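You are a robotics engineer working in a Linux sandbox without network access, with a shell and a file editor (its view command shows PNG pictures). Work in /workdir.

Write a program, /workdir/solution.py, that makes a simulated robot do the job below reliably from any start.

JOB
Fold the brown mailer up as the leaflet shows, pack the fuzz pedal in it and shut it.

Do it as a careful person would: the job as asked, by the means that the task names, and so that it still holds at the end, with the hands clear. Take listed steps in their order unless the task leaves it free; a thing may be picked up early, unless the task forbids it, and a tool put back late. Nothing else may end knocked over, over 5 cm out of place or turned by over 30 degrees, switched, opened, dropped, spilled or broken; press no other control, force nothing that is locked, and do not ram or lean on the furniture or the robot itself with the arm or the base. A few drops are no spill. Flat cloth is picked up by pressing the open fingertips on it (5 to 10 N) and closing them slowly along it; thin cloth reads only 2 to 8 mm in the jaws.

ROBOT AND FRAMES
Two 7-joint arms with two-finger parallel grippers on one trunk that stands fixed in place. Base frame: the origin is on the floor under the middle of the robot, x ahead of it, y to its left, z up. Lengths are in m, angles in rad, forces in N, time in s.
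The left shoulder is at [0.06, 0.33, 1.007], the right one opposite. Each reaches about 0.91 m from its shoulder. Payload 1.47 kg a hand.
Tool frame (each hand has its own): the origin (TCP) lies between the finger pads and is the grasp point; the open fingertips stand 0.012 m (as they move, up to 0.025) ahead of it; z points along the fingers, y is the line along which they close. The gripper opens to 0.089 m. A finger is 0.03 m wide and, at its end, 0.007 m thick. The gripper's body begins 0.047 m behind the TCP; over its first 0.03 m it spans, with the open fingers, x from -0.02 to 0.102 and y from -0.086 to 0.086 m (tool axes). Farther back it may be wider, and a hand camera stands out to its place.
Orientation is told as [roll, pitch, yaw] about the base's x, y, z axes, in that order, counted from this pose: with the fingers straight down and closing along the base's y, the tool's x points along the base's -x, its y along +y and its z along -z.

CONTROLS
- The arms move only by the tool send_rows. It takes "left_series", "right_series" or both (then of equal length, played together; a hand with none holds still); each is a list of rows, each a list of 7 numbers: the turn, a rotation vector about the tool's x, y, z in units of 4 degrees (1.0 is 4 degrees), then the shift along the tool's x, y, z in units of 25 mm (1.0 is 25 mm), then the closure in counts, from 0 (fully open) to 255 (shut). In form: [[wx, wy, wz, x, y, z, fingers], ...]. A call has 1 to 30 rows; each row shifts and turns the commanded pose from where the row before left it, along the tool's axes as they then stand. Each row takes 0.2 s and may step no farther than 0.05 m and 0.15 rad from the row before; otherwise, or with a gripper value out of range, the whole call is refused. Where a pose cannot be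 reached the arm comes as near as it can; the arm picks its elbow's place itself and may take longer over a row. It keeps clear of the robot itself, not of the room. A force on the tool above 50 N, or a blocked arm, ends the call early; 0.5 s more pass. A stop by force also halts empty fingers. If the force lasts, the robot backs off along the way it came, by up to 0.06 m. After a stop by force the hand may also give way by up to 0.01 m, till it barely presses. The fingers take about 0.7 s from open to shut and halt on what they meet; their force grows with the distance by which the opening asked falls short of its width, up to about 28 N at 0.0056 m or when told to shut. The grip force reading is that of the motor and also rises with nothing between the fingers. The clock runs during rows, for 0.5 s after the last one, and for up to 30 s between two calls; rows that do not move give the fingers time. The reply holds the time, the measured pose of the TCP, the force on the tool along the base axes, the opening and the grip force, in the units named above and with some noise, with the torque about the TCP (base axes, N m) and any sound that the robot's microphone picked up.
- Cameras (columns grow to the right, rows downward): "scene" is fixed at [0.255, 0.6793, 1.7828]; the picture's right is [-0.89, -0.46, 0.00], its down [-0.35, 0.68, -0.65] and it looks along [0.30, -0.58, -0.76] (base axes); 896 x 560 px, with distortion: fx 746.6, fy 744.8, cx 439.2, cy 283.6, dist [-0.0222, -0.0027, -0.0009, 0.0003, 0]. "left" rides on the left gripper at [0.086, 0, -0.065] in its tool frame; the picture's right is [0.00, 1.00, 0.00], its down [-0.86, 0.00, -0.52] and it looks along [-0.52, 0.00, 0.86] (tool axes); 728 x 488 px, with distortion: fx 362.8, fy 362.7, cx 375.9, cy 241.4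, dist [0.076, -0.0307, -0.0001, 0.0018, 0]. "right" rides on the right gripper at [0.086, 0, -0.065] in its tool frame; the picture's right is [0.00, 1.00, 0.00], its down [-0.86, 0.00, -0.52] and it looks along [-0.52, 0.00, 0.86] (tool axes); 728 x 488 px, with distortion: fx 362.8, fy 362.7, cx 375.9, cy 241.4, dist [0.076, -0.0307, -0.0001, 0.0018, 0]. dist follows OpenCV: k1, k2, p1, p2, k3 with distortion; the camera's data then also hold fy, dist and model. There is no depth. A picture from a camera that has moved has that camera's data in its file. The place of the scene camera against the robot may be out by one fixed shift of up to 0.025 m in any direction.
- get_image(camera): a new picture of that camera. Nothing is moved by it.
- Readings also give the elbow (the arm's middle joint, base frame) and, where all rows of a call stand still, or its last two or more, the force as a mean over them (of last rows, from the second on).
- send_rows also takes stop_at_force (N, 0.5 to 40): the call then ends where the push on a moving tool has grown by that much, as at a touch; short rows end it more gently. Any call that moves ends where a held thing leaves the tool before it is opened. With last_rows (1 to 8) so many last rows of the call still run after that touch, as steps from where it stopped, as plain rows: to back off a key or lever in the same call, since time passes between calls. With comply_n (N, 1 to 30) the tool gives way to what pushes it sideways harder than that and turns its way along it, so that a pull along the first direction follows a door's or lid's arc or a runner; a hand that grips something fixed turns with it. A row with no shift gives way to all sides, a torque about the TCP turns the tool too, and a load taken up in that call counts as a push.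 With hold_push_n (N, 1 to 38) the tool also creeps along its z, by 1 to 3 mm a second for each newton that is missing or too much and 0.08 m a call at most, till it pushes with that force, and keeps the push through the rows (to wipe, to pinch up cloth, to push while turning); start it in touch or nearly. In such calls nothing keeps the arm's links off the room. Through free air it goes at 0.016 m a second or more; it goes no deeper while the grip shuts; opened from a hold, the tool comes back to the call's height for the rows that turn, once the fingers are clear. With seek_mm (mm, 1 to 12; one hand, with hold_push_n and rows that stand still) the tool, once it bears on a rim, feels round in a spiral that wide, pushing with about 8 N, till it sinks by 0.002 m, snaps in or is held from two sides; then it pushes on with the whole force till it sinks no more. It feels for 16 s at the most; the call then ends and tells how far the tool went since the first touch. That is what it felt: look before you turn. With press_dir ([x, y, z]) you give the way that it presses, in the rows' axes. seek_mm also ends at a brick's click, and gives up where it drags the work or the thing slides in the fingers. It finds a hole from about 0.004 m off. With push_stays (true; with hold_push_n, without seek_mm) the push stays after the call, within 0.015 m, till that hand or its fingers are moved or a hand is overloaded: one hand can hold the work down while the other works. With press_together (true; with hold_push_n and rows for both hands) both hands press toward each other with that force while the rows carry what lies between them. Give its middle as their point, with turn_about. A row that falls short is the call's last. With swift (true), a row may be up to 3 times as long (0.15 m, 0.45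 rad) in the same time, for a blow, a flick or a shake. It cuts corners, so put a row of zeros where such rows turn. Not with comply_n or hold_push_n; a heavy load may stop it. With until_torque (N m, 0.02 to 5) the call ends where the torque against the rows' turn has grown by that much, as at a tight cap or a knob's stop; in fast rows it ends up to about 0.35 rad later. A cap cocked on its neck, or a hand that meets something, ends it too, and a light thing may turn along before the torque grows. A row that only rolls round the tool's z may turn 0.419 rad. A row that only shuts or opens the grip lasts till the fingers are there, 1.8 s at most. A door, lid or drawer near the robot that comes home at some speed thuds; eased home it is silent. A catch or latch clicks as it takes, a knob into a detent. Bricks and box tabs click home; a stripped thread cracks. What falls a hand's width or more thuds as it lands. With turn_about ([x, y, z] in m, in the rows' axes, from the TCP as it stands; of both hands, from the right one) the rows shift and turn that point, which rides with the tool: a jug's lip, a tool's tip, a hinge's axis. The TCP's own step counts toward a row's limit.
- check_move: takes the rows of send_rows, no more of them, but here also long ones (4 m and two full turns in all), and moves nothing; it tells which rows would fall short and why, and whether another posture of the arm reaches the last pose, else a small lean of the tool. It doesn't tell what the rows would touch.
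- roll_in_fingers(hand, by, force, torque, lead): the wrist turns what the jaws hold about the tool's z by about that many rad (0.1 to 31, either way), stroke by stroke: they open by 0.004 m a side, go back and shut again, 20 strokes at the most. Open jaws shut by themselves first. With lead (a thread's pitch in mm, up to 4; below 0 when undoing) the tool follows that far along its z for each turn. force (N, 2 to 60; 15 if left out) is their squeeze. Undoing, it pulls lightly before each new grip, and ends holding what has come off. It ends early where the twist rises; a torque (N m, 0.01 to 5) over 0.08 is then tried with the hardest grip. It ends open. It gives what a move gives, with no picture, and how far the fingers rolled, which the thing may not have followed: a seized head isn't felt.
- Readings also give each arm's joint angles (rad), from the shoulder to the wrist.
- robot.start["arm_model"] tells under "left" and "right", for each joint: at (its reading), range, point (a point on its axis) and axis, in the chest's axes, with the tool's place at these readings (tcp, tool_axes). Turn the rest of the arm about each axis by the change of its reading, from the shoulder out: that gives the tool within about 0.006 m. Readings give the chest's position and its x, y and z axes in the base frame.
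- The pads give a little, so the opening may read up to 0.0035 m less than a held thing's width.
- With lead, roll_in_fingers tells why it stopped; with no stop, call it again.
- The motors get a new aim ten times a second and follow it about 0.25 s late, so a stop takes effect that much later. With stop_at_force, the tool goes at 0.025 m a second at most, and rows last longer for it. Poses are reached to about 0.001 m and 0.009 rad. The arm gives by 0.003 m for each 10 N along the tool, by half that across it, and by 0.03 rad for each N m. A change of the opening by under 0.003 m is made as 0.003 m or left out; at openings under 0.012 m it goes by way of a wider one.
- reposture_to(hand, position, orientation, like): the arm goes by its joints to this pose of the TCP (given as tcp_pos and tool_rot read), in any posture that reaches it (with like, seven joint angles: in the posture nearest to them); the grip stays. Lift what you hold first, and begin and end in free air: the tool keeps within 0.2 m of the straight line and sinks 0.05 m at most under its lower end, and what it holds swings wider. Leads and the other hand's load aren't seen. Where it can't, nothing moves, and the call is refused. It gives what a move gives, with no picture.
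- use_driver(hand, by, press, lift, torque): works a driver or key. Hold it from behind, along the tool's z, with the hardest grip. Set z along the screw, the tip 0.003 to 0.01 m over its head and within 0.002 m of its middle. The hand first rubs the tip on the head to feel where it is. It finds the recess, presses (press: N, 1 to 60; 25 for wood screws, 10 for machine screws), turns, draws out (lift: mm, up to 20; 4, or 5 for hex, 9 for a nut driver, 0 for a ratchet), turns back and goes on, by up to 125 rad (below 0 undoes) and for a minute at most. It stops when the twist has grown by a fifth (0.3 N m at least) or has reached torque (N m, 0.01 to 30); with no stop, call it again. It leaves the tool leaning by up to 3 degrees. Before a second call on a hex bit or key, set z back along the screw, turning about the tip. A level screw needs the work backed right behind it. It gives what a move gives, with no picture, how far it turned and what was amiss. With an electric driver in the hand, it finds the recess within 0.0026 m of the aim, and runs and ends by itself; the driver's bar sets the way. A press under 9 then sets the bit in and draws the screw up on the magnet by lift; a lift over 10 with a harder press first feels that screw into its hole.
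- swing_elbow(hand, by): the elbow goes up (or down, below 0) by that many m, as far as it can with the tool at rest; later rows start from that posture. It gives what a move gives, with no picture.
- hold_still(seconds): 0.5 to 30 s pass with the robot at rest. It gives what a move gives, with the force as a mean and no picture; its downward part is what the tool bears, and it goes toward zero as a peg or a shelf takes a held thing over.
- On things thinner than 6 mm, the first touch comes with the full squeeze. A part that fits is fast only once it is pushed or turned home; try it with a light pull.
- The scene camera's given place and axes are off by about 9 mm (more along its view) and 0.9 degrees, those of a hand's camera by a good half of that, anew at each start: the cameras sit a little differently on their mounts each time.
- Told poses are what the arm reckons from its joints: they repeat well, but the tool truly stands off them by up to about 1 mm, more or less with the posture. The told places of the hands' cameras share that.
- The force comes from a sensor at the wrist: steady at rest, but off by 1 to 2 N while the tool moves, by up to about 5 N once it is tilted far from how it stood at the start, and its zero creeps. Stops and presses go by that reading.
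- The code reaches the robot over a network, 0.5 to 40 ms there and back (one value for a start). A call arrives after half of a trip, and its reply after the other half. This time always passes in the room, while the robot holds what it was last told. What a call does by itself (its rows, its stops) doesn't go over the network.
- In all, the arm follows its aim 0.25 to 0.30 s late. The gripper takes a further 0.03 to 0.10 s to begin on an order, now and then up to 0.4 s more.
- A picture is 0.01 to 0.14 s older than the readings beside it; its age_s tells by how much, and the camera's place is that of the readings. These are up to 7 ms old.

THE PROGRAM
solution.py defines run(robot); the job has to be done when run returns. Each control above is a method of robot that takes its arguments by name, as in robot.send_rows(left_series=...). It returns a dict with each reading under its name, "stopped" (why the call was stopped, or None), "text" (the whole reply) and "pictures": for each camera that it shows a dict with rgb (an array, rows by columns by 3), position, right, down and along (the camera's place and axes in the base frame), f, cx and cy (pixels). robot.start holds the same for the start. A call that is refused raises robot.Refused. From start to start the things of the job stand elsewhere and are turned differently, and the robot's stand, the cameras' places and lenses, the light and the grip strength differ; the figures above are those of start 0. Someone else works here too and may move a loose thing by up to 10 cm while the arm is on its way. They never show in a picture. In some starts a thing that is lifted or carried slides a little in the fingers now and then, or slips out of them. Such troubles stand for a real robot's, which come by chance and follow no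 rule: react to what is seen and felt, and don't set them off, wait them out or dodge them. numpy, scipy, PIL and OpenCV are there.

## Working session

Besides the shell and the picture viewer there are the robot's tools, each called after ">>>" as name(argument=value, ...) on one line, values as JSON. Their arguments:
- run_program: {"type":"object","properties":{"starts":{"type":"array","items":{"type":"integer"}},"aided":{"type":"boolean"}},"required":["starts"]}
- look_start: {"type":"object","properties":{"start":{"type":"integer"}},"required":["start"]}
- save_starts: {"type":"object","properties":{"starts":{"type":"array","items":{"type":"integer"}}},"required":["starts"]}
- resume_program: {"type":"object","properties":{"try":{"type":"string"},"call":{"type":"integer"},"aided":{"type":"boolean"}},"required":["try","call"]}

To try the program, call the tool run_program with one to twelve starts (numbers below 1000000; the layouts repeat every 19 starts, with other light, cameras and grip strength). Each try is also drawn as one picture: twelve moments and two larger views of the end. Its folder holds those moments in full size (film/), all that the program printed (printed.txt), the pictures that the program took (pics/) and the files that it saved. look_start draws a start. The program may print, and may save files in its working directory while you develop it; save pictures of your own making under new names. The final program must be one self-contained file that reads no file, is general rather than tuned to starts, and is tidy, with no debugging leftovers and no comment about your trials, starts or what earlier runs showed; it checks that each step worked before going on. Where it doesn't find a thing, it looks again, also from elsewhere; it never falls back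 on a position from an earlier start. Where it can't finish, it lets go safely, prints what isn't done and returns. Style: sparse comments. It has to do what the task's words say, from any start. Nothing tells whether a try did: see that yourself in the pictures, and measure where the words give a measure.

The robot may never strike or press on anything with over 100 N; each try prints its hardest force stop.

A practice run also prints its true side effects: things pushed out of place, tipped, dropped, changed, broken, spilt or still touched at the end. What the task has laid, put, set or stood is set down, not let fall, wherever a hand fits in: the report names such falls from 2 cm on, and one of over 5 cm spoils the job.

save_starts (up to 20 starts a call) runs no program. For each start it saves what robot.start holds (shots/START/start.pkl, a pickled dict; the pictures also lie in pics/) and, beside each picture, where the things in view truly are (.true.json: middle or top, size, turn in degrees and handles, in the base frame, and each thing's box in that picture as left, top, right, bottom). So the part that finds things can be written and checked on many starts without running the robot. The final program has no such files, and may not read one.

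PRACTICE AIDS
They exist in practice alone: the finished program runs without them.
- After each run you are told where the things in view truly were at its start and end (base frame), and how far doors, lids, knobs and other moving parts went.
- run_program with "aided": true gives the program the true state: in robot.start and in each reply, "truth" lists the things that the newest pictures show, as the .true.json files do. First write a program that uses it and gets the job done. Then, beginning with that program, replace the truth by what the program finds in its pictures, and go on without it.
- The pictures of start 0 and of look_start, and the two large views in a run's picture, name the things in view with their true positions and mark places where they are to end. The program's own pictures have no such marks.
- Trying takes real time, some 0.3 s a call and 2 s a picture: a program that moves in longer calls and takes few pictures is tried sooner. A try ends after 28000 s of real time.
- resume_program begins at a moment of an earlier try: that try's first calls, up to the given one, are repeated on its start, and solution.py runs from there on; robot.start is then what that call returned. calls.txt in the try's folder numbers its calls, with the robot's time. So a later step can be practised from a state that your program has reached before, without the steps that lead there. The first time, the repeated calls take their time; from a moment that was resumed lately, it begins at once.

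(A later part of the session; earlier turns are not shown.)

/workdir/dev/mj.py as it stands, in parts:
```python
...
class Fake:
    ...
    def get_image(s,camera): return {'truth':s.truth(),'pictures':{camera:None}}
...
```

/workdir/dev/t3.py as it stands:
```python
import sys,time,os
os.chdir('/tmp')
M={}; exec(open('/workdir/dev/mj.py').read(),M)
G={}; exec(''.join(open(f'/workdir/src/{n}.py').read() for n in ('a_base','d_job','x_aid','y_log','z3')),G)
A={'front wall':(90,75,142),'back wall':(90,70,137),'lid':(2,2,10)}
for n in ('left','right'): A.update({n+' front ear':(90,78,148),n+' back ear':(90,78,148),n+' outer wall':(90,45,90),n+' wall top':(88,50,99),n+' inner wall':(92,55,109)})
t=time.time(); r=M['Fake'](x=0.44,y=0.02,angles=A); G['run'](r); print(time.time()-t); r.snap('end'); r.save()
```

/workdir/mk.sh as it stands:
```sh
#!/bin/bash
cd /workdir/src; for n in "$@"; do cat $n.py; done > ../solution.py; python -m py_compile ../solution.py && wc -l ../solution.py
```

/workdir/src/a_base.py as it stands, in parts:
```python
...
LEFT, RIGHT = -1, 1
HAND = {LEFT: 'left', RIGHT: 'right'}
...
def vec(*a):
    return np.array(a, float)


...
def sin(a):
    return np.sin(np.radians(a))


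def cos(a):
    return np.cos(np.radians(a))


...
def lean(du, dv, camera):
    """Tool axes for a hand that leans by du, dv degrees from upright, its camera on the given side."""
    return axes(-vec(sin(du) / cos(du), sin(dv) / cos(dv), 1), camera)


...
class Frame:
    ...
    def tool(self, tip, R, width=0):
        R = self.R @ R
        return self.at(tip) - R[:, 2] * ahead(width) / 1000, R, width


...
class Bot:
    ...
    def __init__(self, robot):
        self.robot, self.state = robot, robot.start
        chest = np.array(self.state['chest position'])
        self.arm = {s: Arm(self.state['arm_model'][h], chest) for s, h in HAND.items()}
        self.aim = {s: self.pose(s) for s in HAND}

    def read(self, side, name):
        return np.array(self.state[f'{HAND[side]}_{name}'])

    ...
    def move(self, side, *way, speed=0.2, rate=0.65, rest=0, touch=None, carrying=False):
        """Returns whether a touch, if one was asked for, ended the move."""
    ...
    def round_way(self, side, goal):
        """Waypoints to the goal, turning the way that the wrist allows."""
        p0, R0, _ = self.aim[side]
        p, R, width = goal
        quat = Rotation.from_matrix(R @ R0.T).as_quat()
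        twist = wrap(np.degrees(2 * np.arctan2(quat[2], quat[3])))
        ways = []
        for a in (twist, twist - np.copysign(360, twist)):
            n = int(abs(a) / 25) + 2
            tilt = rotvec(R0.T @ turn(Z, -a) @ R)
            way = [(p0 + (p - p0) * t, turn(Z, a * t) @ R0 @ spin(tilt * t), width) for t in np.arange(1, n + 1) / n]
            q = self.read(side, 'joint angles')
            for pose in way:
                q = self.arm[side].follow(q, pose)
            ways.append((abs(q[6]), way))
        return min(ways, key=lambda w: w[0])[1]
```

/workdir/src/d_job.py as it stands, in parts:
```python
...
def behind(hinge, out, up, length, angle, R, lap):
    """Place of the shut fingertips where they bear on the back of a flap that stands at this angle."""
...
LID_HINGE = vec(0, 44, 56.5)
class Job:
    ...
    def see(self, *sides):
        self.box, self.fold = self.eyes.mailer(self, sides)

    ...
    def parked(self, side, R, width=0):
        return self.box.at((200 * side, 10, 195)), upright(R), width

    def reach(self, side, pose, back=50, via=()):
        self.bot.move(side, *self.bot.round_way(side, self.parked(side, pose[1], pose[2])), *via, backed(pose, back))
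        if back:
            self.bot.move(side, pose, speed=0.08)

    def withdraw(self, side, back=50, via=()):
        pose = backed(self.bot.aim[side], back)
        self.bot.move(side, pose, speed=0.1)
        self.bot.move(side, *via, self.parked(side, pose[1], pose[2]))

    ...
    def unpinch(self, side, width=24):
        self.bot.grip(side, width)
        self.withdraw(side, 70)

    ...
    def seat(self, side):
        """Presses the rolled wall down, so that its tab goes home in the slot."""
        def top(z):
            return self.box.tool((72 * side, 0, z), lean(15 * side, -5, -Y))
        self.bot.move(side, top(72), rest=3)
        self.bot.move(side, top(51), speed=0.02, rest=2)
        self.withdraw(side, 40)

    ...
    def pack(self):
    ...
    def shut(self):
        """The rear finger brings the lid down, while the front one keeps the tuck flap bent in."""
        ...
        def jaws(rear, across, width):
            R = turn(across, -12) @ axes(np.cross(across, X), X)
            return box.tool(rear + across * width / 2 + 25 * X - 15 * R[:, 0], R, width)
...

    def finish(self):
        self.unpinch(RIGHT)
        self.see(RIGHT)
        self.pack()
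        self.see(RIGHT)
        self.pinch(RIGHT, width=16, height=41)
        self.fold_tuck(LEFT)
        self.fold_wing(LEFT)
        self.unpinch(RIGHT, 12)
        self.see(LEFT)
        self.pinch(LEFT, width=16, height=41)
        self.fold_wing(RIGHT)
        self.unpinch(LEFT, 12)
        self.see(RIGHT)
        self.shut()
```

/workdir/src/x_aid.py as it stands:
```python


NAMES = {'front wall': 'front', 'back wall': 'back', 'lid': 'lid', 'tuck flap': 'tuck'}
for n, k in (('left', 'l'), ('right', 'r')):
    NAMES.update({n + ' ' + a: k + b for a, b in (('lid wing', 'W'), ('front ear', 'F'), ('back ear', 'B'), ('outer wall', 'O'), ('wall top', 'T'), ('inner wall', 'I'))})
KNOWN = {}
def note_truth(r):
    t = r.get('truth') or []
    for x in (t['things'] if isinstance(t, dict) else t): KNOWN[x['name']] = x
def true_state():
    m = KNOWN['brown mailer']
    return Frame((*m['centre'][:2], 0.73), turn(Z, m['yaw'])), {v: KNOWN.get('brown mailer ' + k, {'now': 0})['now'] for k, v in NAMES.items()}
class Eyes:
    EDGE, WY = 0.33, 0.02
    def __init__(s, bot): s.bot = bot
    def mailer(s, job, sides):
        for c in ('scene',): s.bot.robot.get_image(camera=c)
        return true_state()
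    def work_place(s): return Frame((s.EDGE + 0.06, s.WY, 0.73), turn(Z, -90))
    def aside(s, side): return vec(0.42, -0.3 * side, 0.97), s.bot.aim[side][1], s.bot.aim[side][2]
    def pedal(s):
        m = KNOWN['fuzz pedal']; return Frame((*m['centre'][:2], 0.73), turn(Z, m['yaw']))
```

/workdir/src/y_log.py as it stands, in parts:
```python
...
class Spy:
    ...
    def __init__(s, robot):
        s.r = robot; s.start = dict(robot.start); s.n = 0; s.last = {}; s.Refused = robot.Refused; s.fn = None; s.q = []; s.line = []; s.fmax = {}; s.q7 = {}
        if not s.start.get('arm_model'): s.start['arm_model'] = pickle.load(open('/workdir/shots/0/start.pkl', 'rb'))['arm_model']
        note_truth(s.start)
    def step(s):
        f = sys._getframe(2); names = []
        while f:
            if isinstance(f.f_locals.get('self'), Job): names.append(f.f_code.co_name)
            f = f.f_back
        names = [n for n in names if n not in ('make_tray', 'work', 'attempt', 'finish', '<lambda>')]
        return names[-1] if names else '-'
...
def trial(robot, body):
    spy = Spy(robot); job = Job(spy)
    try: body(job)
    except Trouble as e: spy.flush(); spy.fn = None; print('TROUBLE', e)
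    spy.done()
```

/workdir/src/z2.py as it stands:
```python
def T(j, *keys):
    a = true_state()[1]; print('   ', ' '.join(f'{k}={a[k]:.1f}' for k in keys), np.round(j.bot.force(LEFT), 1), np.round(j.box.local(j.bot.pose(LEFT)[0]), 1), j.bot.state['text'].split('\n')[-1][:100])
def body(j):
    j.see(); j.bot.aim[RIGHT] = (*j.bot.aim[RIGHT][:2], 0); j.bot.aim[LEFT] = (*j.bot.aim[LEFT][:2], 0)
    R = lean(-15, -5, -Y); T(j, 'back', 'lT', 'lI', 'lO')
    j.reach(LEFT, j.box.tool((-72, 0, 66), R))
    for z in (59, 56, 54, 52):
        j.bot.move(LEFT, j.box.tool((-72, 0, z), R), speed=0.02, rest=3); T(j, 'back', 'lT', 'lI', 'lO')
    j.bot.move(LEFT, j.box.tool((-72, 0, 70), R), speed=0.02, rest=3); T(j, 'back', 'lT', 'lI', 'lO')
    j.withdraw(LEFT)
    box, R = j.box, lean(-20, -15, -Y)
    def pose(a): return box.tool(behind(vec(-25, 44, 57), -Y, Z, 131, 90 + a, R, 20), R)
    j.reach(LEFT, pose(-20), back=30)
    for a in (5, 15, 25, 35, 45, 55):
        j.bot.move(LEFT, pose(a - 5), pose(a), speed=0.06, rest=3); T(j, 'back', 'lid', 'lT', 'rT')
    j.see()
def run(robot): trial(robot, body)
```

View /workdir/runs/034_start0/film.png

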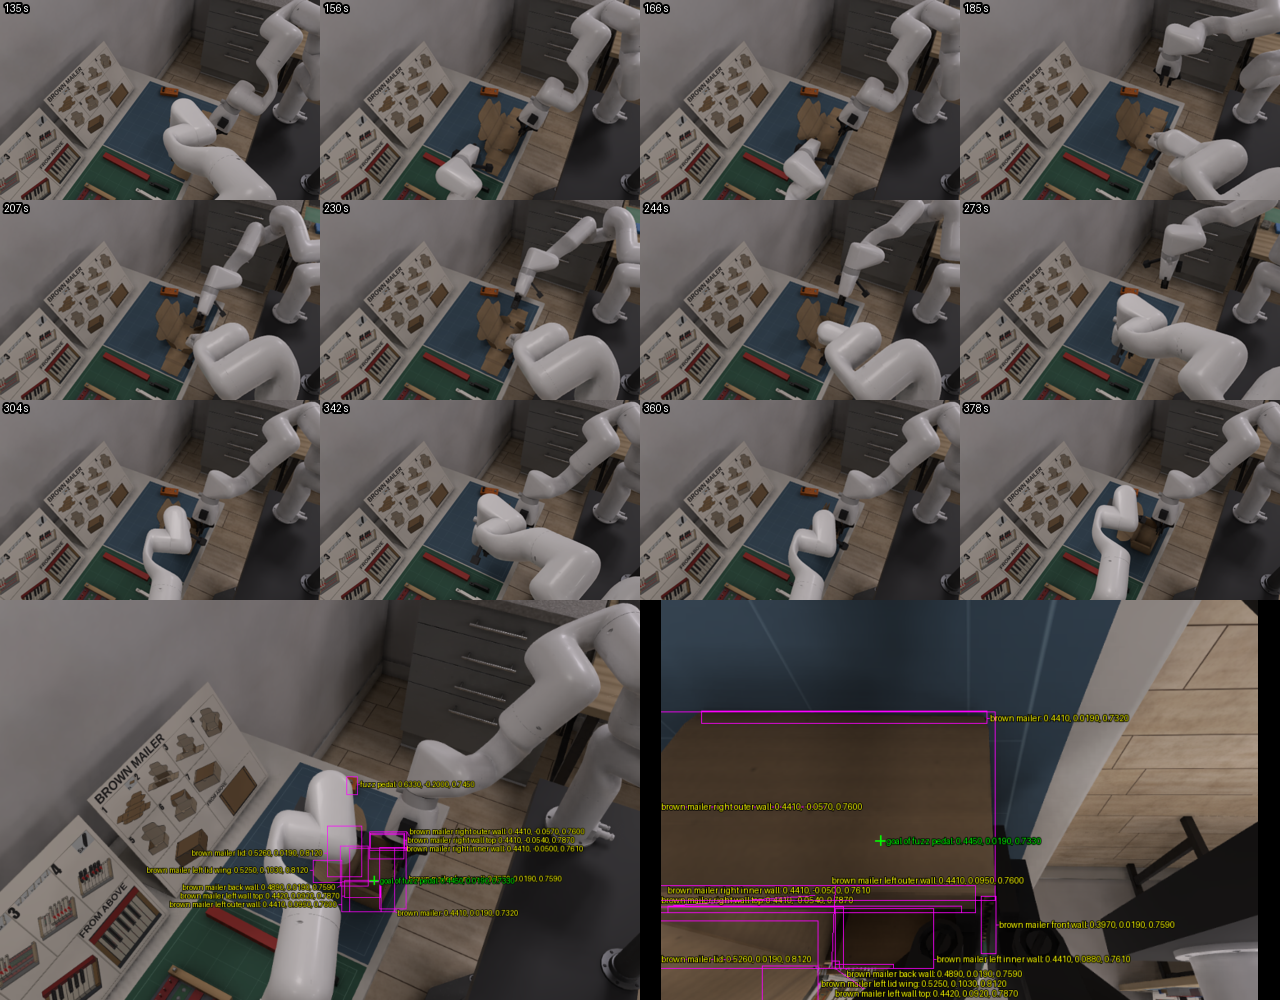

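```bash
cd /workdir; cat runs/034_start0/printed.txt; ls runs/034_start0/pics | head; cat shots/0/pics/*scene.true.json | head -c 4000; ls dbg | head -50
```

```text
    back=91.1 lT=79.5 lI=99.6 lO=89.6 [-0.2  0.3 -0.9] [-199.7    9.9  194.3] chest axes: [[1.0, 0.0001, 0.0], [-0.0001, 1.0, 0.0], [0.0, 0.0, 1.0]]
1-1 see: [1]F90,B91,lF89,lB89,lO90,lT80,lI100,rF89,rB89,rO90,rI99,@441,19,732/-90 | F q7
2-4 reach:  | F l0 q7 l-1.8..-0.4
    back=90.0 lT=80.5 lI=98.6 lO=89.6 [-0.3  0.7  2.8] [-78.2  -1.7  83.8] heard: click
    back=90.0 lT=80.5 lI=98.6 lO=90.3 [-1.2  1.2  7.2] [-77.4  -1.2  83.5] chest axes: [[1.0, 0.0, 0.0001], [0.0, 1.0, 0.0], [-0.0001, 0.0, 1.0]]
    back=90.0 lT=80.8 lI=98.4 lO=90.4 [-1.   1.2 10.8] [-77.3  -1.2  83.3] chest axes: [[1.0, 0.0, 0.0002], [0.0, 1.0, 0.0], [-0.0002, 0.0, 1.0]]
    back=90.0 lT=85.2 lI=94.0 lO=90.4 [-1.7  2.3 14.4] [-76.9  -1.6  82.8] chest axes: [[1.0, 0.0, 0.0002], [0.0, 1.0, 0.0], [-0.0002, 0.0, 1.0]]
    back=90.0 lT=85.3 lI=94.0 lO=89.5 [-0.3  0.2  0. ] [-78.   -1.7  93.2] chest axes: [[1.0, 0.0, 0.0], [0.0, 1.0, 0.0], [0.0, 0.0, 1.0]]
5-9 -: [5]<heard: click> | F l15 q7 l-1.8..-1.8
10-11 withdraw:  | F l1 q7 l-2.0..-1.8
12-13 reach:  | F l0 q7 l-1.6..-1.6
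    back=88.9 lid=-3.7 lT=85.3 rT=0.0 [-0.4 -0.1 -0.2] [-33.3  33.  190.7] chest axes: [[1.0, 0.0, 0.0], [0.0, 1.0, 0.0], [0.0, 0.0, 1.0]]
    back=86.2 lid=-8.9 lT=85.3 rT=0.0 [-1.1  0.4 -0.3] [-33.   53.3 190.6] chest axes: [[1.0, 0.0, 0.0], [0.0, 1.0, 0.0], [0.0, 0.0, 1.0]]
    back=83.7 lid=-14.6 lT=85.3 rT=0.0 [-1.1  0.7  0.3] [-33.2  73.3 185.7] chest axes: [[1.0, 0.0, 0.0], [0.0, 1.0, 0.0], [0.0, 0.0, 1.0]]
    back=83.2 lid=-23.9 lT=85.3 rT=0.0 [-1.5  0.   0.4] [-33.4  92.2 176.8] chest axes: [[1.0, 0.0, 0.0], [0.0, 1.0, 0.0], [0.0, 0.0, 1.0]]
    back=83.1 lid=-34.2 lT=85.3 rT=0.0 [-1.7  0.5  0.1] [-33.6 109.7 164.8] chest axes: [[1.0, 0.0, 0.0], [0.0, 1.0, 0.0], [0.0, 0.0, 1.0]]
    back=83.1 lid=-44.6 lT=85.3 rT=0.0 [-0.7 -0.2  0.9] [-33.7 124.7 149.6] chest axes: [[1.0, 0.0, 0.0], [0.0, 1.0, 0.0], [0.0, 0.0, 1.0]]
14-19 -: [15]L-9 [16]B84 [17]L-24 [18]L-34 [19]L-45 | F l2 q7 l-1.8..-1.7
20-20 see: [20]rT80 | F q7
187_scene.json
187_scene.png
207_scene.json
207_scene.png
{"time_s": 0.0, "things": [{"name": "brown mailer", "centre": [0.492, -0.023, 0.732], "size": [0.151, 0.088, 0.003], "yaw": -104.0, "tilt": 0, "foot_top_z": [0.73, 0.733], "box": [455, 324, 552, 402]}, {"name": "fuzz pedal", "centre": [0.633, -0.2, 0.745], "size": [0.092, 0.044, 0.031], "yaw": -163.0, "tilt": 0, "foot_top_z": [0.73, 0.761], "box": [448, 242, 475, 269]}, {"name": "brown mailer inside", "top": [0.496, -0.024, 0.733], "size": [0.107, 0.061], "yaw": -104.0}, {"name": "brown mailer left front ear", "centre": [0.447, 0.083, 0.732], "handles": [[0.454, 0.094, 0.732]], "moves": "turns", "axis": [0.97, -0.25, 0.0], "pivot": [0.44, 0.065, 0.732], "now": -0.0, "shut_open": [90.0, 0.0], "box": [486, 401, 523, 430]}, {"name": "brown mailer left outer wall", "centre": [0.518, 0.077, 0.732],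 "moves": "turns", "axis": [0.97, -0.25, 0.0], "pivot": [0.511, 0.05, 0.732], "now": -0.0, "shut_open": [90.0, 0.0], "box": [433, 371, 497, 425]}, {"name": "brown mailer left wall top", "centre": [0.525, 0.107, 0.732], "moves": "turns", "axis": [0.97, -0.25, 0.0], "pivot": [0.525, 0.104, 0.732], "now": -0.0, "shut_open": [90.0, 0.0], "box": [433, 393, 473, 425]}, {"name": "brown mailer left inner wall", "centre": [0.533, 0.136, 0.732], "handles": [[0.538, 0.155, 0.732]], "moves": "turns", "axis": [0.97, -0.25, 0.0], "pivot": [0.526, 0.11, 0.732], "now": 0.0, "shut_open": [90.0, 0.0], "box": [412, 396, 471, 447]}, {"name": "brown mailer front wall", "centre": [0.423, -0.005, 0.732], "moves": "turns", "axis": [0.25, 0.97, 0.0], "pivot": [0.45, -0.012, 0.732], "now": -0.0, "shut_open": [90.0, 0.0], "box": [498, 345, 577, 420]}, {"name": "brown mailer left back ear", "centre": [0.583, 0.048, 0.732], "handles": [[0.582, 0.062, 0.732]], "moves": "turns", "axis": [0.97, -0.25, 0.0], "pivot": [0.58, 0.029, 0.732], "now": 0.0, "shut_open": [90.0, 0.0], "box": [424, 353, 455, 383]}, {"name": "black piano key", "centre": [0.447, 0.286, 0.744], "size": [0.012, 0.086, 0.028], "yaw": -88.0, "tilt": 0, "foot_top_z": [0.73, 0.758], "box": [418, 508, 475, 541]}, {"name": "brown mailer back wall", "centre": [0.562, -0.041, 0.732], "moves": "turns", "axis": [-0.25, -0.97, 0.0], "pivot": [0.535, -0.034, 0.732], "now": -0.1, "shut_open": [90.0, 0.0], "box": [432, 307, 499, 369]}, {"name": "brown mailer right inner wall", "centre": [0.452, -0.182, 0.732], "handles": [[0.447, -0.201, 0.732]], "moves": "turns", "axis": [-0.97, 0.25, 0.0], "pivot": [0.458, -0.156, 0.732], "now": 0.0, "shut_open": [90.0, 0.0], "box": [556, 312, 572, 322]}, {"name": "brown mailer right wall top", "centre": [0.459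, -0.153, 0.732], "moves": "turns", "axis": [-0.97, 0.25, 0.0], "pivot": [0.46, -0.15, 0.732], "now": -0.0, "shut_open": [90.0, 0.0], "box": [534, 301, 571, 323]}, {"name": "brown mailer right front ear", "centre": [0.402, -0.094, 0.732], "handles": [[0.402, -0.108, 0.732]], "moves": "turns", "axis": [-0.97, 0.25, 0.0], "pivot": [0.404, -0.075, 0.732], "now": -0.0, "shut_open": [90.0, 0.0], "box": [552, 333, 582, 362]}, {"name": "brown mailer left lid wing", "centre": [0.65, 0.024, 0.732], "handles": [[0.662, 0.039, 0.732]], "moves": "turns", "axis": [0.97, -0.25, 0.0], "pivot": [0.644, 0.005, 0.732], "now": -0.0, "shut_open": [90.0, 0.0], "box": [391, 325, 434, 355]}, {"name": "brown mailer right outer wall", "centre": [0.467, -0.123, 0.732], "moves": "turns", "axis": [-0.97, 0.25, 0.0], "pivot": [0.474, -0.097, 0.732], "now": -0.0, "shut_open": [90.0, 0.0], "box": [522, 302, 571, 344]}]}a.png
all_scene.png
f.png
g.png
l004.png
l006.png
l008.png
mj.png
o.png
top.png
```

```bash
cd /workdir; sed -i 's/axes(np.cross(across, X), X)/axes(np.cross(X, across), X)/' src/d_job.py; python dev/t3.py
```

```text
1-1 see: [1]F90,B90,lF89,lB89,lO89,lT75,lI98,rF89,rB89,rO89,rT75,rI98,@440,20,732/-90,P633,-200,746/-163/0 | F q7
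2-3 -: [2]lI86,rI86 | F l0 r0 q7 l-3.0..-3.0 r-2.7..-2.7
4-7 pinch:  | F r0 q7 r0.1..1.5
8-13 open_lid: [10]L-87 [11]L-47 | F l2 q7 l-3.1..-2.7
14-16 unpinch:  | F r0 q7 r1.4..1.9
17-17 see:  | F q7
18-28 pack: [22]P633,-200,765/-163/0 [23]P438,20,824/90/0 [24]P438,20,759/90/0 [25]P438,20,748/90/0 [26]<!! lid~right LINK 0.0> | F r4 q7 r-0.0..2.3
29-29 see:  | F q7
30-32 pinch:  | F r0 q7 r1.3..1.6
33-42 fold_tuck: [38]L-38,T98,lW-7,P460,29,749/90/0,<!! left lid wing~left LINK 2.4> [39]T51,lW-0,<!! left lid wing~left LINK 1.5> [40]L-46 | F l6 q7 l-0.6..2.1
43-52 fold_wing: [46]L-27,lW70,@440,20,734/-90,P460,25,752/90/2 [47]L-35,lW80,P460,22,750/90/1 [48]L-45,lW167,@440,19,732/-90 [49]lW180 [50]lW95 | F l4 q7 l-2.1..-0.8
53-55 unpinch:  | F r0 q7 r1.3..2.0
56-56 see:  | F q7
57-59 pinch:  | F l0 q7 l1.3..1.4
60-69 fold_wing: [63]L-25,rW69,@440,20,734/-90 [64]rW77 [65]L-45,rW167,@440,21,732/-90,P460,26,749/90/0 [66]rW180 [67]rW95 | F r4 q7 r-2.1..-0.7
70-72 unpinch:  | F l0 q7 l1.3..1.8
73-73 see:  | F q7
74-90 shut: [77]@440,19,732/-90 [79]L43,@437,17,732/-92,P458,20,749/88/0 [81]T118,@436,14,732/-93 [82]L66 [83]T103,P456,17,749/87/0 [84]L94,T85,lW102,rW102,@435,12,732/-93 [85]L83,T95 | F l15 r6 q7 l1.7..1.8 r1.9..3.8
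91-91 see:  | F q7
33.477436542510986
```

```bash
cd /workdir; python - <<'E'
s=open('src/x_aid.py').read()
s=s.replace("""        for c in ('scene',): s.bot.robot.get_image(camera=c)
        return true_state()""","""        pics = []
        for side in sides:
            for pose in job.viewpoints(side):
                s.bot.move(side, *s.bot.round_way(side, pose), rest=1)
                r = s.bot.robot.get_image(camera=HAND[side]); pics.append((side, s.bot.pose(side), r['pictures'][HAND[side]]))
        r = s.bot.robot.get_image(camera='scene'); s.n = getattr(s, 'n', 0) + 1
        if r['pictures']['scene'] is not None and pics:
            pickle.dump(dict(pics=pics, scene=r['pictures']['scene'], truth=dict(KNOWN), hands={k: s.bot.pose(k) for k in HAND}), open(f'see{s.n:02d}.pkl', 'wb'))
        for side in sides: s.bot.move(side, job.parked(side, *s.bot.aim[side][1:]))
        return true_state()""")
open('src/x_aid.py','w').write(s)
s=open('src/d_job.py').read()
s=s.replace("""    def reach(self, side, pose""","""    def viewpoints(self, side):
        return [self.box.tool((u * side, v, 210), lean(0, 0, vec(side * cos(a), -sin(a), 0)))
                for u, v, a in ((110, 25, 0), (70, -25, 55))]

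    def reach(self, side, pose""")
open('src/d_job.py','w').write(s)
open('src/z2.py','w').write('''def T(j, *keys):
    a = true_state()[1]; print('   ', ' '.join(f'{k}={a[k]:.1f}' for k in keys))
def body(j):
    j.see(); j.bot.aim[RIGHT] = (*j.bot.aim[RIGHT][:2], 0); j.bot.aim[LEFT] = (*j.bot.aim[LEFT][:2], 0)
    box, side = j.box, LEFT
    def pose(a):
        R = lean(20 * side, np.interp(a, [0, 60], [-15, -5]), -Y)
        return box.tool(behind(LID_HINGE + 25 * side * X, -Y, Z, np.interp(a, [20, 60], [131, 105]), 90 + a, R, 20), R)
    j.bot.move(side, *map(pose, range(55, 91, 5)), speed=0.08, rest=2); T(j, 'back', 'lid', 'tuck')
    j.bot.move(side, *map(pose, range(90, 29, -10)), speed=0.1)
    j.withdraw(side, 60); T(j, 'back', 'lid', 'tuck')
    j.unpinch(RIGHT); j.see(RIGHT)
    j.reach(RIGHT, j.box.tool((72, 0, 72), lean(15, -5, -Y))); j.seat(RIGHT)
    j.finish_a(); j.see(RIGHT, LEFT); T(j, 'back', 'front', 'lid', 'tuck', 'lW', 'rW')
    j.shut(); j.see(RIGHT); T(j, 'back', 'front', 'lid', 'tuck', 'lW', 'rW')
def run(robot): trial(robot, body)
''')
s=open('src/d_job.py').read()
s=s.replace("""    def finish(self):
        self.unpinch(RIGHT)
        self.see(RIGHT)
        self.pack()""","""    def finish_a(self):
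        self.pack()""").replace("""        self.unpinch(LEFT, 12)
        self.see(RIGHT)
        self.shut()""","""        self.unpinch(LEFT, 12)

    def finish(self):
        self.unpinch(RIGHT)
        self.see(RIGHT)
        self.finish_a()
        self.see(RIGHT)
        self.shut()""")
open('src/d_job.py','w').write(s)
s=open('src/y_log.py').read()
s=s.replace("'finish', ","'finish', 'finish_a', ")
open('src/y_log.py','w').write(s)
E
python dev/t3.py; ./mk.sh a_base d_job x_aid y_log z2
```

```text
1-1 see: [1]F90,B90,lF89,lB89,lO89,lT75,lI98,rF89,rB89,rO89,rT75,rI98,@440,20,732/-90,P633,-200,746/-163/0 | F q7
2-3 -: [2]lI86,rI86 | F l0 r0 q7 l-3.0..-3.0 r-2.7..-2.7
4-7 pinch:  | F r0 q7 r0.1..1.5
8-13 open_lid: [10]L-87 [11]L-47 | F l2 q7 l-3.1..-2.7
14-16 unpinch:  | F r0 q7 r1.4..1.9
17-23 see:  | F r0 q7 r-3.4..2.1
24-34 pack: [28]P633,-200,765/-163/0 [29]P438,20,824/90/0 [30]P438,20,759/90/0 [31]P438,20,748/90/0 [32]<!! lid~right LINK 0.0> | F r4 q7 r-0.1..2.3
35-41 see:  | F r0 q7 r-3.3..2.1
42-45 pinch:  | F r0 q7 r0.4..1.5
46-55 fold_tuck: [51]L-38,T97,lW-7,P460,29,749/90/0,<!! left lid wing~left LINK 2.0> [52]T50,lW-0,@442,22,733/-90,<!! left lid wing~left LINK 1.6> [53]L-46,@440,20,732/-90 | F l7 q7 l-0.6..2.1
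56-65 fold_wing: [59]L-27,lW70,@440,20,734/-90,P460,26,752/90/2 [60]L-34,lW80,P460,23,750/90/1 [61]L-45,lW167,@440,19,732/-90 [62]lW180 [63]lW95 | F l4 q7 l-2.1..-0.8
66-68 unpinch:  | F r0 q7 r1.4..1.9
69-74 see:  | F l0 q7 l2.0..3.1
75-77 pinch:  | F l0 q7 l1.3..1.5
78-87 fold_wing: [81]L-26,rW70,@440,20,734/-90 [82]rW78 [83]L-45,rW167,@440,21,732/-90,P460,26,749/90/0 [84]rW180 [85]rW95 | F r4 q7 r-2.1..-0.7
88-90 unpinch:  | F l0 q7 l1.3..1.8
91-97 see:  | F r0 q7 r-3.4..2.1
98-115 shut: [101]@440,19,732/-90 [102]P460,23,749/90/0 [104]L42,@437,16,732/-92 [105]P456,19,749/87/0 [106]T118,@436,14,732/-93 [107]L65 [108]T103 [109]L94,T85,lW102,rW102,@435,11,732/-93,P455,15,749/87/0 [110]L82,T96 [113]@434,9,732/-93 | F l15 r6 q7 l1.7..1.8 r0.4..3.8
116-116 see:  | F q7
41.71028017997742
680 ../solution.py
```

```bash
cd /workdir; python - <<'E'
import pickle
st=pickle.load(open('shots/0/start.pkl','rb')); print(st['arm_model']['right']['range'])
s=open('src/a_base.py').read()
s=s.replace("ways.append((abs(q[6]), way))","ways.append((max(abs(q[6]), 3.6), way))")
open('src/a_base.py','w').write(s)
import json,glob
for i in range(19):
    t=json.load(open(glob.glob(f'shots/{i}/pics/*scene.true.json')[0]))['things']
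    st=pickle.load(open(f'shots/{i}/start.pkl','rb'))
    m=[x for x in t if x['name']=='brown mailer']; p=[x for x in t if x['name']=='fuzz pedal']
    print(i,[(x['centre'],x['yaw'],x['size']) for x in m+p],st['chest position'][2],st['left_tcp_pos'],st['right_tcp_pos'])
E
./mk.sh a_base d_job x_aid y_log z2
```

```text
[[-3.05433, 3.05433], [-2.02458, 2.05949], [-3.05433, 3.05433], [-0.05236, 3.15905], [-3.05433, 3.05433], [-1.65806, 3.10669], [-3.05433, 3.05433]]
0 [([0.492, -0.023, 0.732], -104.0, [0.151, 0.088, 0.003]), ([0.633, -0.2, 0.745], -163.0, [0.092, 0.044, 0.031])] 1.007 [0.4506, 0.1029, 0.9974] [0.4483, -0.2826, 1.0405]
1 [([0.459, 0.183, 0.732], -73.0, [0.151, 0.088, 0.003]), ([0.682, 0.021, 0.745], 100.0, [0.092, 0.044, 0.031])] 1.0069 [0.4344, 0.3112, 1.0467] [0.4153, -0.5147, 1.0689]
2 [([0.529, 0.031, 0.732], 141.0, [0.151, 0.088, 0.003]), ([0.624, -0.17, 0.745], 11.0, [0.092, 0.044, 0.031])] 1.007 [0.4209, 0.192, 1.0362] [0.4214, -0.1909, 1.0577]
3 [([0.465, 0.074, 0.731], -96.0, [0.151, 0.088, 0.003]), ([0.713, -0.08, 0.745], -161.0, [0.092, 0.044, 0.031])] 1.0072 [0.446, 0.2422, 1.0072] [0.4606, -0.6555, 0.9943]
4 [([0.563, 0.05, 0.732], -114.0, [0.151, 0.088, 0.003]), ([0.676, -0.148, 0.745], 35.0, [0.092, 0.044, 0.031])] 1.0068 [0.4112, 0.2112, 1.0758] [0.4218, -0.1921, 1.0571]
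5 [([0.481, -0.064, 0.732], -78.0, [0.151, 0.088, 0.003]), ([0.608, -0.153, 0.748], 12.0, [0.092, 0.044, 0.031])] 1.0071 [0.5545, 0.1034, 0.964] [0.3801, -0.2642, 1.0627]
6 [([0.534, 0.036, 0.732], -63.0, [0.151, 0.088, 0.003]), ([0.727, -0.124, 0.745], 114.0, [0.092, 0.044, 0.031])] 1.0069 [0.417, 0.2002, 1.0169] [0.4257, -0.1825, 1.0543]
7 [([0.583, 0.098, 0.732], -55.0, [0.151, 0.088, 0.003]), ([0.644, -0.131, 0.745], 76.0, [0.092, 0.044, 0.031])] 1.007 [0.4574, 0.2768, 0.9687] [0.4237, -0.1876, 1.025]
8 [([0.532, 0.079, 0.732], -10.0, [0.151, 0.088, 0.003]), ([0.771, 0.002, 0.745], -41.0, [0.092, 0.044, 0.031])] 1.0069 [0.5487, 0.3136, 1.0177] [0.4486, -0.1139, 1.0472]
9 [([0.574, 0.036, 0.732], -61.0, [0.151, 0.088, 0.003]), ([0.769, -0.068, 0.745], -4.0, [0.092, 0.044, 0.031])] 1.0071 [0.4528, 0.2293, 1.0448] [0.4181, -0.1975, 1.0105]
10 [([0.493, -0.113, 0.732], -102.0, [0.151, 0.088, 0.003]), ([0.707, -0.193, 0.748], -35.0, [0.092, 0.044, 0.031])] 1.007 [0.3809, 0.0893, 1.0607] [0.4064, -0.3066, 1.0662]
11 [([0.478, 0.186, 0.732], 147.0, [0.151, 0.088, 0.003]), ([0.588, -0.091, 0.745], -22.0, [0.092, 0.044, 0.031])] 1.0071 [0.3793, 0.2643, 1.0768] [0.4513, -0.1028, 1.0094]
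12 [([0.567, 0.166, 0.732], 149.0, [0.151, 0.088, 0.003]), ([0.773, -0.009, 0.745], -16.0, [0.092, 0.044, 0.031])] 1.0069 [0.3693, 0.2782, 1.0766] [0.4811, -0.1098, 1.0184]
13 [([0.488, -0.015, 0.732], -78.0, [0.151, 0.088, 0.003]), ([0.597, -0.142, 0.747], 108.0, [0.092, 0.044, 0.031])] 1.0072 [0.4912, 0.2098, 0.9906] [0.472, -0.2117, 0.9814]
14 [([0.483, 0.05, 0.732], -23.0, [0.151, 0.088, 0.003]), ([0.582, -0.154, 0.745], -1.0, [0.092, 0.044, 0.031])] 1.007 [0.5185, 0.1907, 0.9669] [0.4187, -0.1979, 1.0254]
15 [([0.522, -0.043, 0.732], 32.0, [0.151, 0.088, 0.003]), ([0.79, -0.04, 0.745], 100.0, [0.092, 0.044, 0.031])] 1.007 [0.5401, 0.1917, 0.9871] [0.5699, -0.2903, 0.9686]
16 [([0.513, 0.227, 0.732], -97.0, [0.151, 0.088, 0.003]), ([0.596, 0.067, 0.745], 15.0, [0.092, 0.044, 0.031])] 1.007 [0.4298, 0.3428, 1.0749] [0.4596, -0.0555, 1.021]
17 [([0.537, -0.11, 0.732], -98.0, [0.151, 0.088, 0.003]), ([0.686, -0.204, 0.748], -141.0, [0.092, 0.044, 0.031])] 1.0071 [0.4485, 0.1128, 1.0161] [0.4164, -0.3067, 1.0256]
18 [([0.528, 0.082, 0.731], -70.0, [0.151, 0.088, 0.003]), ([0.656, -0.048, 0.745], 100.0, [0.092, 0.044, 0.031])] 1.007 [0.4674, 0.2404, 0.9962] [0.6095, -0.1942, 0.9808]
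680 ../solution.py
```

>>> resume_program(try="034_start0", call=170, aided=true)

```text
start 0: the program ran to its end; ended at 450 s after 41 calls; force stops 0; side effects: pedal mailer front is still touched; picture: runs/035_start0/film.png
truly, at the start (base frame, m): brown mailer middle [0.492, -0.023, 0.732], turned -104.0 degrees; fuzz pedal middle [0.633, -0.2, 0.745], turned -163.0 degrees; brown mailer inside top [0.496, -0.024, 0.733], turned -104.0 degrees; brown mailer left front ear middle [0.447, 0.083, 0.732], turned to -0.0 degrees (shut 90.0, open 0.0); brown mailer left outer wall middle [0.518, 0.077, 0.732], turned to -0.0 degrees (shut 90.0, open 0.0); brown mailer left wall top middle [0.525, 0.107, 0.732], turned to -0.0 degrees (shut 90.0, open 0.0); brown mailer left inner wall middle [0.533, 0.136, 0.732], turned to 0.0 degrees (shut 90.0, open 0.0); brown mailer front wall middle [0.423, -0.005, 0.732], turned to -0.0 degrees (shut 90.0, open 0.0); brown mailer left back ear middle [0.583, 0.048, 0.732], turned to 0.0 degrees (shut 90.0, open 0.0); black piano key middle [0.447, 0.286, 0.744], turned -88.0 degrees; brown mailer back wall middle [0.562, -0.041, 0.732], turned to -0.1 degrees (shut 90.0, open 0.0); brown mailer right inner wall middle [0.452, -0.182, 0.732], turned to 0.0 degrees (shut 90.0, open 0.0); brown mailer right wall top middle [0.459, -0.153, 0.732], turned to -0.0 degrees (shut 90.0, open 0.0); brown mailer right front ear middle [0.402, -0.094, 0.732], turned to -0.0 degrees (shut 90.0, open 0.0); brown mailer left lid wing middle [0.65, 0.024, 0.732], turned to -0.0 degrees (shut 90.0, open 0.0); brown mailer right outer wall middle [0.467, -0.123, 0.732], turned to -0.0 degrees (shut 90.0, open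 0.0)
truly, at the end (base frame, m): brown mailer middle [0.44, 0.02, 0.731], turned -90.0 degrees; fuzz pedal middle [0.438, 0.019, 0.748], turned 90.0 degrees; brown mailer inside top [0.444, 0.02, 0.733], turned -90.0 degrees; brown mailer right wall top middle [0.44, -0.053, 0.787], turned to 83.8 degrees (shut 90.0, open 0.0); brown mailer front wall middle [0.396, 0.02, 0.759], turned to 89.8 degrees (shut 90.0, open 0.0); brown mailer right inner wall middle [0.44, -0.049, 0.76], turned to 95.4 degrees (shut 90.0, open 0.0); brown mailer right outer wall middle [0.44, -0.056, 0.759], turned to 89.5 degrees (shut 90.0, open 0.0); brown mailer back wall middle [0.484, 0.02, 0.759], turned to 89.3 degrees (shut 90.0, open 0.0); brown mailer left lid wing middle [0.513, 0.104, 0.817], turned to 0.6 degrees (shut 90.0, open 0.0); brown mailer left wall top middle [0.44, 0.093, 0.787], turned to 85.3 degrees (shut 90.0, open 0.0); brown mailer left inner wall middle [0.44, 0.089, 0.76], turned to 94.0 degrees (shut 90.0, open 0.0); brown mailer lid middle [0.514, 0.02, 0.817], turned to -42.8 degrees (shut 90.0, open 0.0); brown mailer right lid wing middle [0.514, -0.064, 0.817], turned to 0.2 degrees (shut 90.0, open 0.0); brown mailer left outer wall middle [0.44, 0.096, 0.759], turned to 89.5 degrees (shut 90.0, open 0.0); brown mailer left back ear middle [0.465, 0.092, 0.757], turned to 89.3 degrees (shut 90.0, open 0.0); brown mailer tuck flap middle [0.56, 0.02, 0.865], turned to -1.5 degrees (shut 90.0, open 0.0)
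truly, parts that move: brown mailer left front ear turns from 90 (shut) to 0 (open) degrees: -0 at the start, -0 to 89.3 on the way, 89.3 at the end; brown mailer left outer wall turns from 90 (shut) to 0 (open) degrees: -0 at the start, -0 to 90.4 on the way, 89.5 at the end; brown mailer left wall top turns from 90 (shut) to 0 (open) degrees: -0 at the start, -0 to 85.3 on the way, 85.3 at the end; brown mailer left inner wall turns from 90 (shut) to 0 (open) degrees: 0 at the start, 0 to 99.6 on the way, 94 at the end; brown mailer front wall turns from 90 (shut) to 0 (open) degrees: -0 at the start, -0 to 89.8 on the way, 89.8 at the end; brown mailer left back ear turns from 90 (shut) to 0 (open) degrees: 0 at the start, 0 to 90 on the way, 89.3 at the end; brown mailer back wall turns from 90 (shut) to 0 (open) degrees: -0.1 at the start, -0.1 to 91.1 on the way, 89.3 at the end; brown mailer right inner wall turns from 90 (shut) to 0 (open) degrees: 0 at the start, 0 to 99.4 on the way, 95.4 at the end
1-1 see: [1]F89,B83,L-45,lB89,lO90,lT85,lI94,rO90,rT80,rI99,@441,19,732/-90,P633,-200,745/-163/0 | F q7
    back=84.6 lid=-83.2 tuck=-1.6
2-3 -: [2]L-83 [3]L-43 | F l2 q7 l-2.0..-1.8
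    back=87.7 lid=-43.1 tuck=-1.5
4-5 withdraw:  | F l1 q7 l-2.0..-1.9
6-8 unpinch:  | F r1 q7 r1.2..2.0
9-14 see: [10]lF89 [12]rF89 | F r1 q7 r2.1..2.6
15-16 reach:  | F r1 q7 r2.8..2.9
17-20 seat: [18]<heard: click> | F r20 q7 r2.8..2.9
21-31 pack: [25]P632,-199,765/-163/0 [26]P439,19,826/90/1 [27]P438,18,760/90/0 [28]P439,19,748/90/0,<stopped in row 4 (right hand): the force on the tool changed by as much as was asked; the commanded pose now lies on the row's line, as far along as the tool got> [29]B89 | F r2 q7 r-0.4..1.8
32-37 see:  | F r1 q7 r1.8..2.6
38-40 pinch:  | F r1 q7 r1.4..1.8
41-41 fold_tuck: [41]<left hand out of reach, approached as far as the arm can: row 16 (row 16: joint 2, 7 at its end (1 is at the shoulder); short by 0.005 m and 0.052 rad)> | F l1 q7 l-3.1..-3.1
TROUBLE the left hand was stopped: out of reach
```

```bash
cd /workdir; grep -n "check_move" -r dev/*.py | head; grep -rh -i "short\|reach" runs/0{02,03,04,05,06,07,08,09,10,11,12}_start0/printed.txt | cut -c1-420 | head -12; ls runs/035_start0; cat runs/035_start0/calls.txt | tail -45 | tr '\n' ';'
```

```text
[2] cam t=5.2 r: p=[556.5, -36.8, 952.9] d=[-3.5, -6.8, 3.0] dr=1.0 F=[0.3, 0.3, 0.1] w=0.0889 right hand out of reach, approached as far as the arm can: row 8 (row 8: the arm is stretched; short by 0.008 m and 0.017 rad)
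8 (-90, 22, -33) [-0.1  1.1  3.7] [ 44.  -91.5  19.1] 60.5 F=1 box=[0.493, -0.024, 0.731],-104.0,0 right hand out of reach, approached as far as the arm can: row 2 (row 2: joint 2, 7 at its end (1 is at the shoulder); short by 0.004 m and 0.07 rad)
10 (-78, 36, -37) [0.4 1.7 3.5] [ 43.3 -92.4  25. ] 55.4 F=1 box=[0.493, -0.024, 0.731],-104.0,0 right hand out of reach, approached as far as the arm can: row 1 (row 1: joint 2, 7 at its end (1 is at the shoulder); short by 0.004 m and 0.052 rad)
3 above [-0.2 -0.   0. ] [152.2 -37.1 100.8] 2.0  box=[0.493, -0.024, 0.731],-104.0,0 right hand out of reach, approached as far as the arm can: row 1 (row 1: joint 2, 7 at its end (1 is at the shoulder); short by 0.001 m and 0.122 rad)
13 arc10 [ 0.1  0.  -0.1] [153.  -58.2  15.8] 30.0  box=[0.493, -0.024, 0.731],-104.0,0 right hand out of reach, approached as far as the arm can: row 2 (row 2: joint 7 at its end (1 is at the shoulder); short by 0.006 m and 0.017 rad)
14 arc15 [ 0.   0.  -0.2] [154.2 -54.2  20.7] 30.0  box=[0.493, -0.024, 0.731],-104.0,0 right hand out of reach, approached as far as the arm can: row 2 (row 2: joint 7 at its end (1 is at the shoulder); short by 0.004 m and 0.017 rad)
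16 arc30 [ 0.   0.2 -0.1] [154.6 -46.4  32.5] 30.0  box=[0.493, -0.024, 0.731],-104.0,0 right hand out of reach, approached as far as the arm can: row 2 (row 2: joint 7 at its end (1 is at the shoulder); short by 0.006 m and 0.017 rad)
calls.txt
film
film.png
pics
printed.txt
q.json
see02.pkl
see03.pkl
solution.py
167 374.7 s send_rows;168 376.3 s send_rows;169 377.9 s send_rows;170 377.9 s get_image;171 377.9 s get_image;172 380.7 s send_rows;173 382.9 s send_rows;174 384.0 s send_rows;175 385.6 s send_rows;176 386.9 s send_rows;177 388.3 s send_rows;178 390.6 s send_rows;179 393.0 s send_rows;180 393.0 s get_image;181 396.6 s send_rows;182 396.6 s get_image;183 396.6 s get_image;184 398.0 s send_rows;185 400.6 s send_rows;186 401.9 s send_rows;187 403.3 s send_rows;188 405.5 s send_rows;189 406.4 s send_rows;190 408.6 s send_rows;191 414.9 s send_rows;192 416.7 s send_rows;193 417.8 s send_rows;194 419.4 s send_rows;195 420.3 s send_rows;196 426.1 s send_rows;197 428.0 s send_rows;198 429.6 s send_rows;199 431.4 s send_rows;200 433.1 s send_rows;201 434.9 s send_rows;202 436.5 s send_rows;203 436.5 s get_image;204 438.9 s send_rows;205 438.9 s get_image;206 438.9 s get_image;207 440.3 s send_rows;208 443.3 s send_rows;209 444.8 s send_rows;210 446.6 s send_rows;211 450.4 s send_rows;
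```

View /workdir/runs/035_start0/film.png

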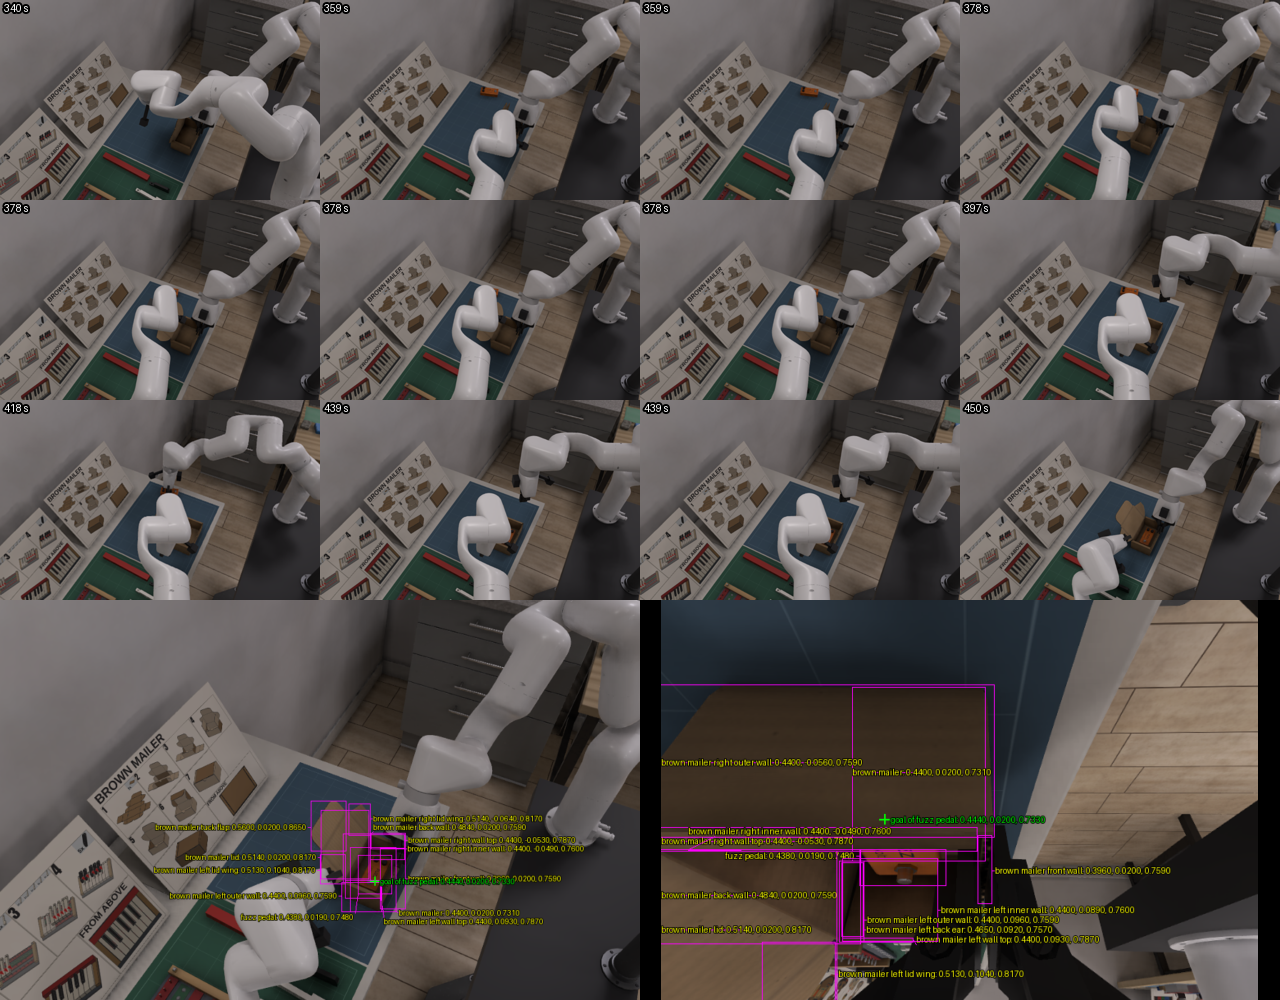

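```bash
cd /workdir; python - <<'E'
import pickle,cv2,numpy as np
ims=[]
for f in ('see02','see03'):
    d=pickle.load(open(f'runs/035_start0/{f}.pkl','rb'))
    ims.append(np.hstack([p['rgb'][...,::-1] for _,_,p in d['pics']]))
    print({k:v for k,v in d['pics'][0][2].items() if k!='rgb'})
cv2.imwrite('dbg/a.png',np.vstack(ims))
E
python - <<'E'
import json,numpy as np
for q in json.load(open('/workdir/runs/035_start0/q.json')):
    if q[1]=='left': print(q[0],np.round(q[2],3),np.round(q[3],2),np.round(q[4],2))
E
```

```text
{'position': array([ 0.468 , -0.1781,  1.0275]), 'right': array([-1.    , -0.0018,  0.0072]), 'down': array([0.0023, 0.855 , 0.5186]), 'along': array([-0.0072,  0.5186, -0.855 ]), 'f': 362.8, 'cx': 375.9, 'cy': 241.4, 'fy': 362.7, 'dist': array([ 0.076 , -0.0307, -0.0001,  0.0018,  0.    ]), 'model': 'radial', 'age_s': 0.097}
{'position': array([ 0.4671, -0.1778,  1.0298]), 'right': array([-1.e+00, -8.e-04,  4.e-04]), 'down': array([-5.000e-04,  8.572e-01,  5.150e-01]), 'along': array([-8.000e-04,  5.150e-01, -8.572e-01]), 'f': 362.8, 'cx': 375.9, 'cy': 241.4, 'fy': 362.7, 'dist': array([ 0.076 , -0.0307, -0.0001,  0.0018,  0.    ]), 'model': 'radial', 'age_s': 0.093}
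2 [0.569 0.052 0.814] [-0.35 -0.08  0.02] [ 2.41 -1.43 -1.63  1.9  -1.39  1.12 -1.99]
3 [0.522 0.052 0.906] [-0.35 -0.16  0.05] [ 2.29 -1.3  -1.44  2.09 -1.33  1.17 -1.84]
4 [0.512 0.073 0.962] [-0.35 -0.16  0.05] [ 2.22 -1.27 -1.3   2.09 -1.22  1.26 -1.88]
5 [0.452 0.219 0.925] [-0.   -0.    0.03] [ 1.94 -1.21 -1.23  2.24 -1.08  1.59 -2.01]
41 [0.506 0.181 0.897] [-0.6  -0.54 -0.65] [ 1.87 -2.02 -1.3   2.2  -1.29  1.43 -3.06]
```

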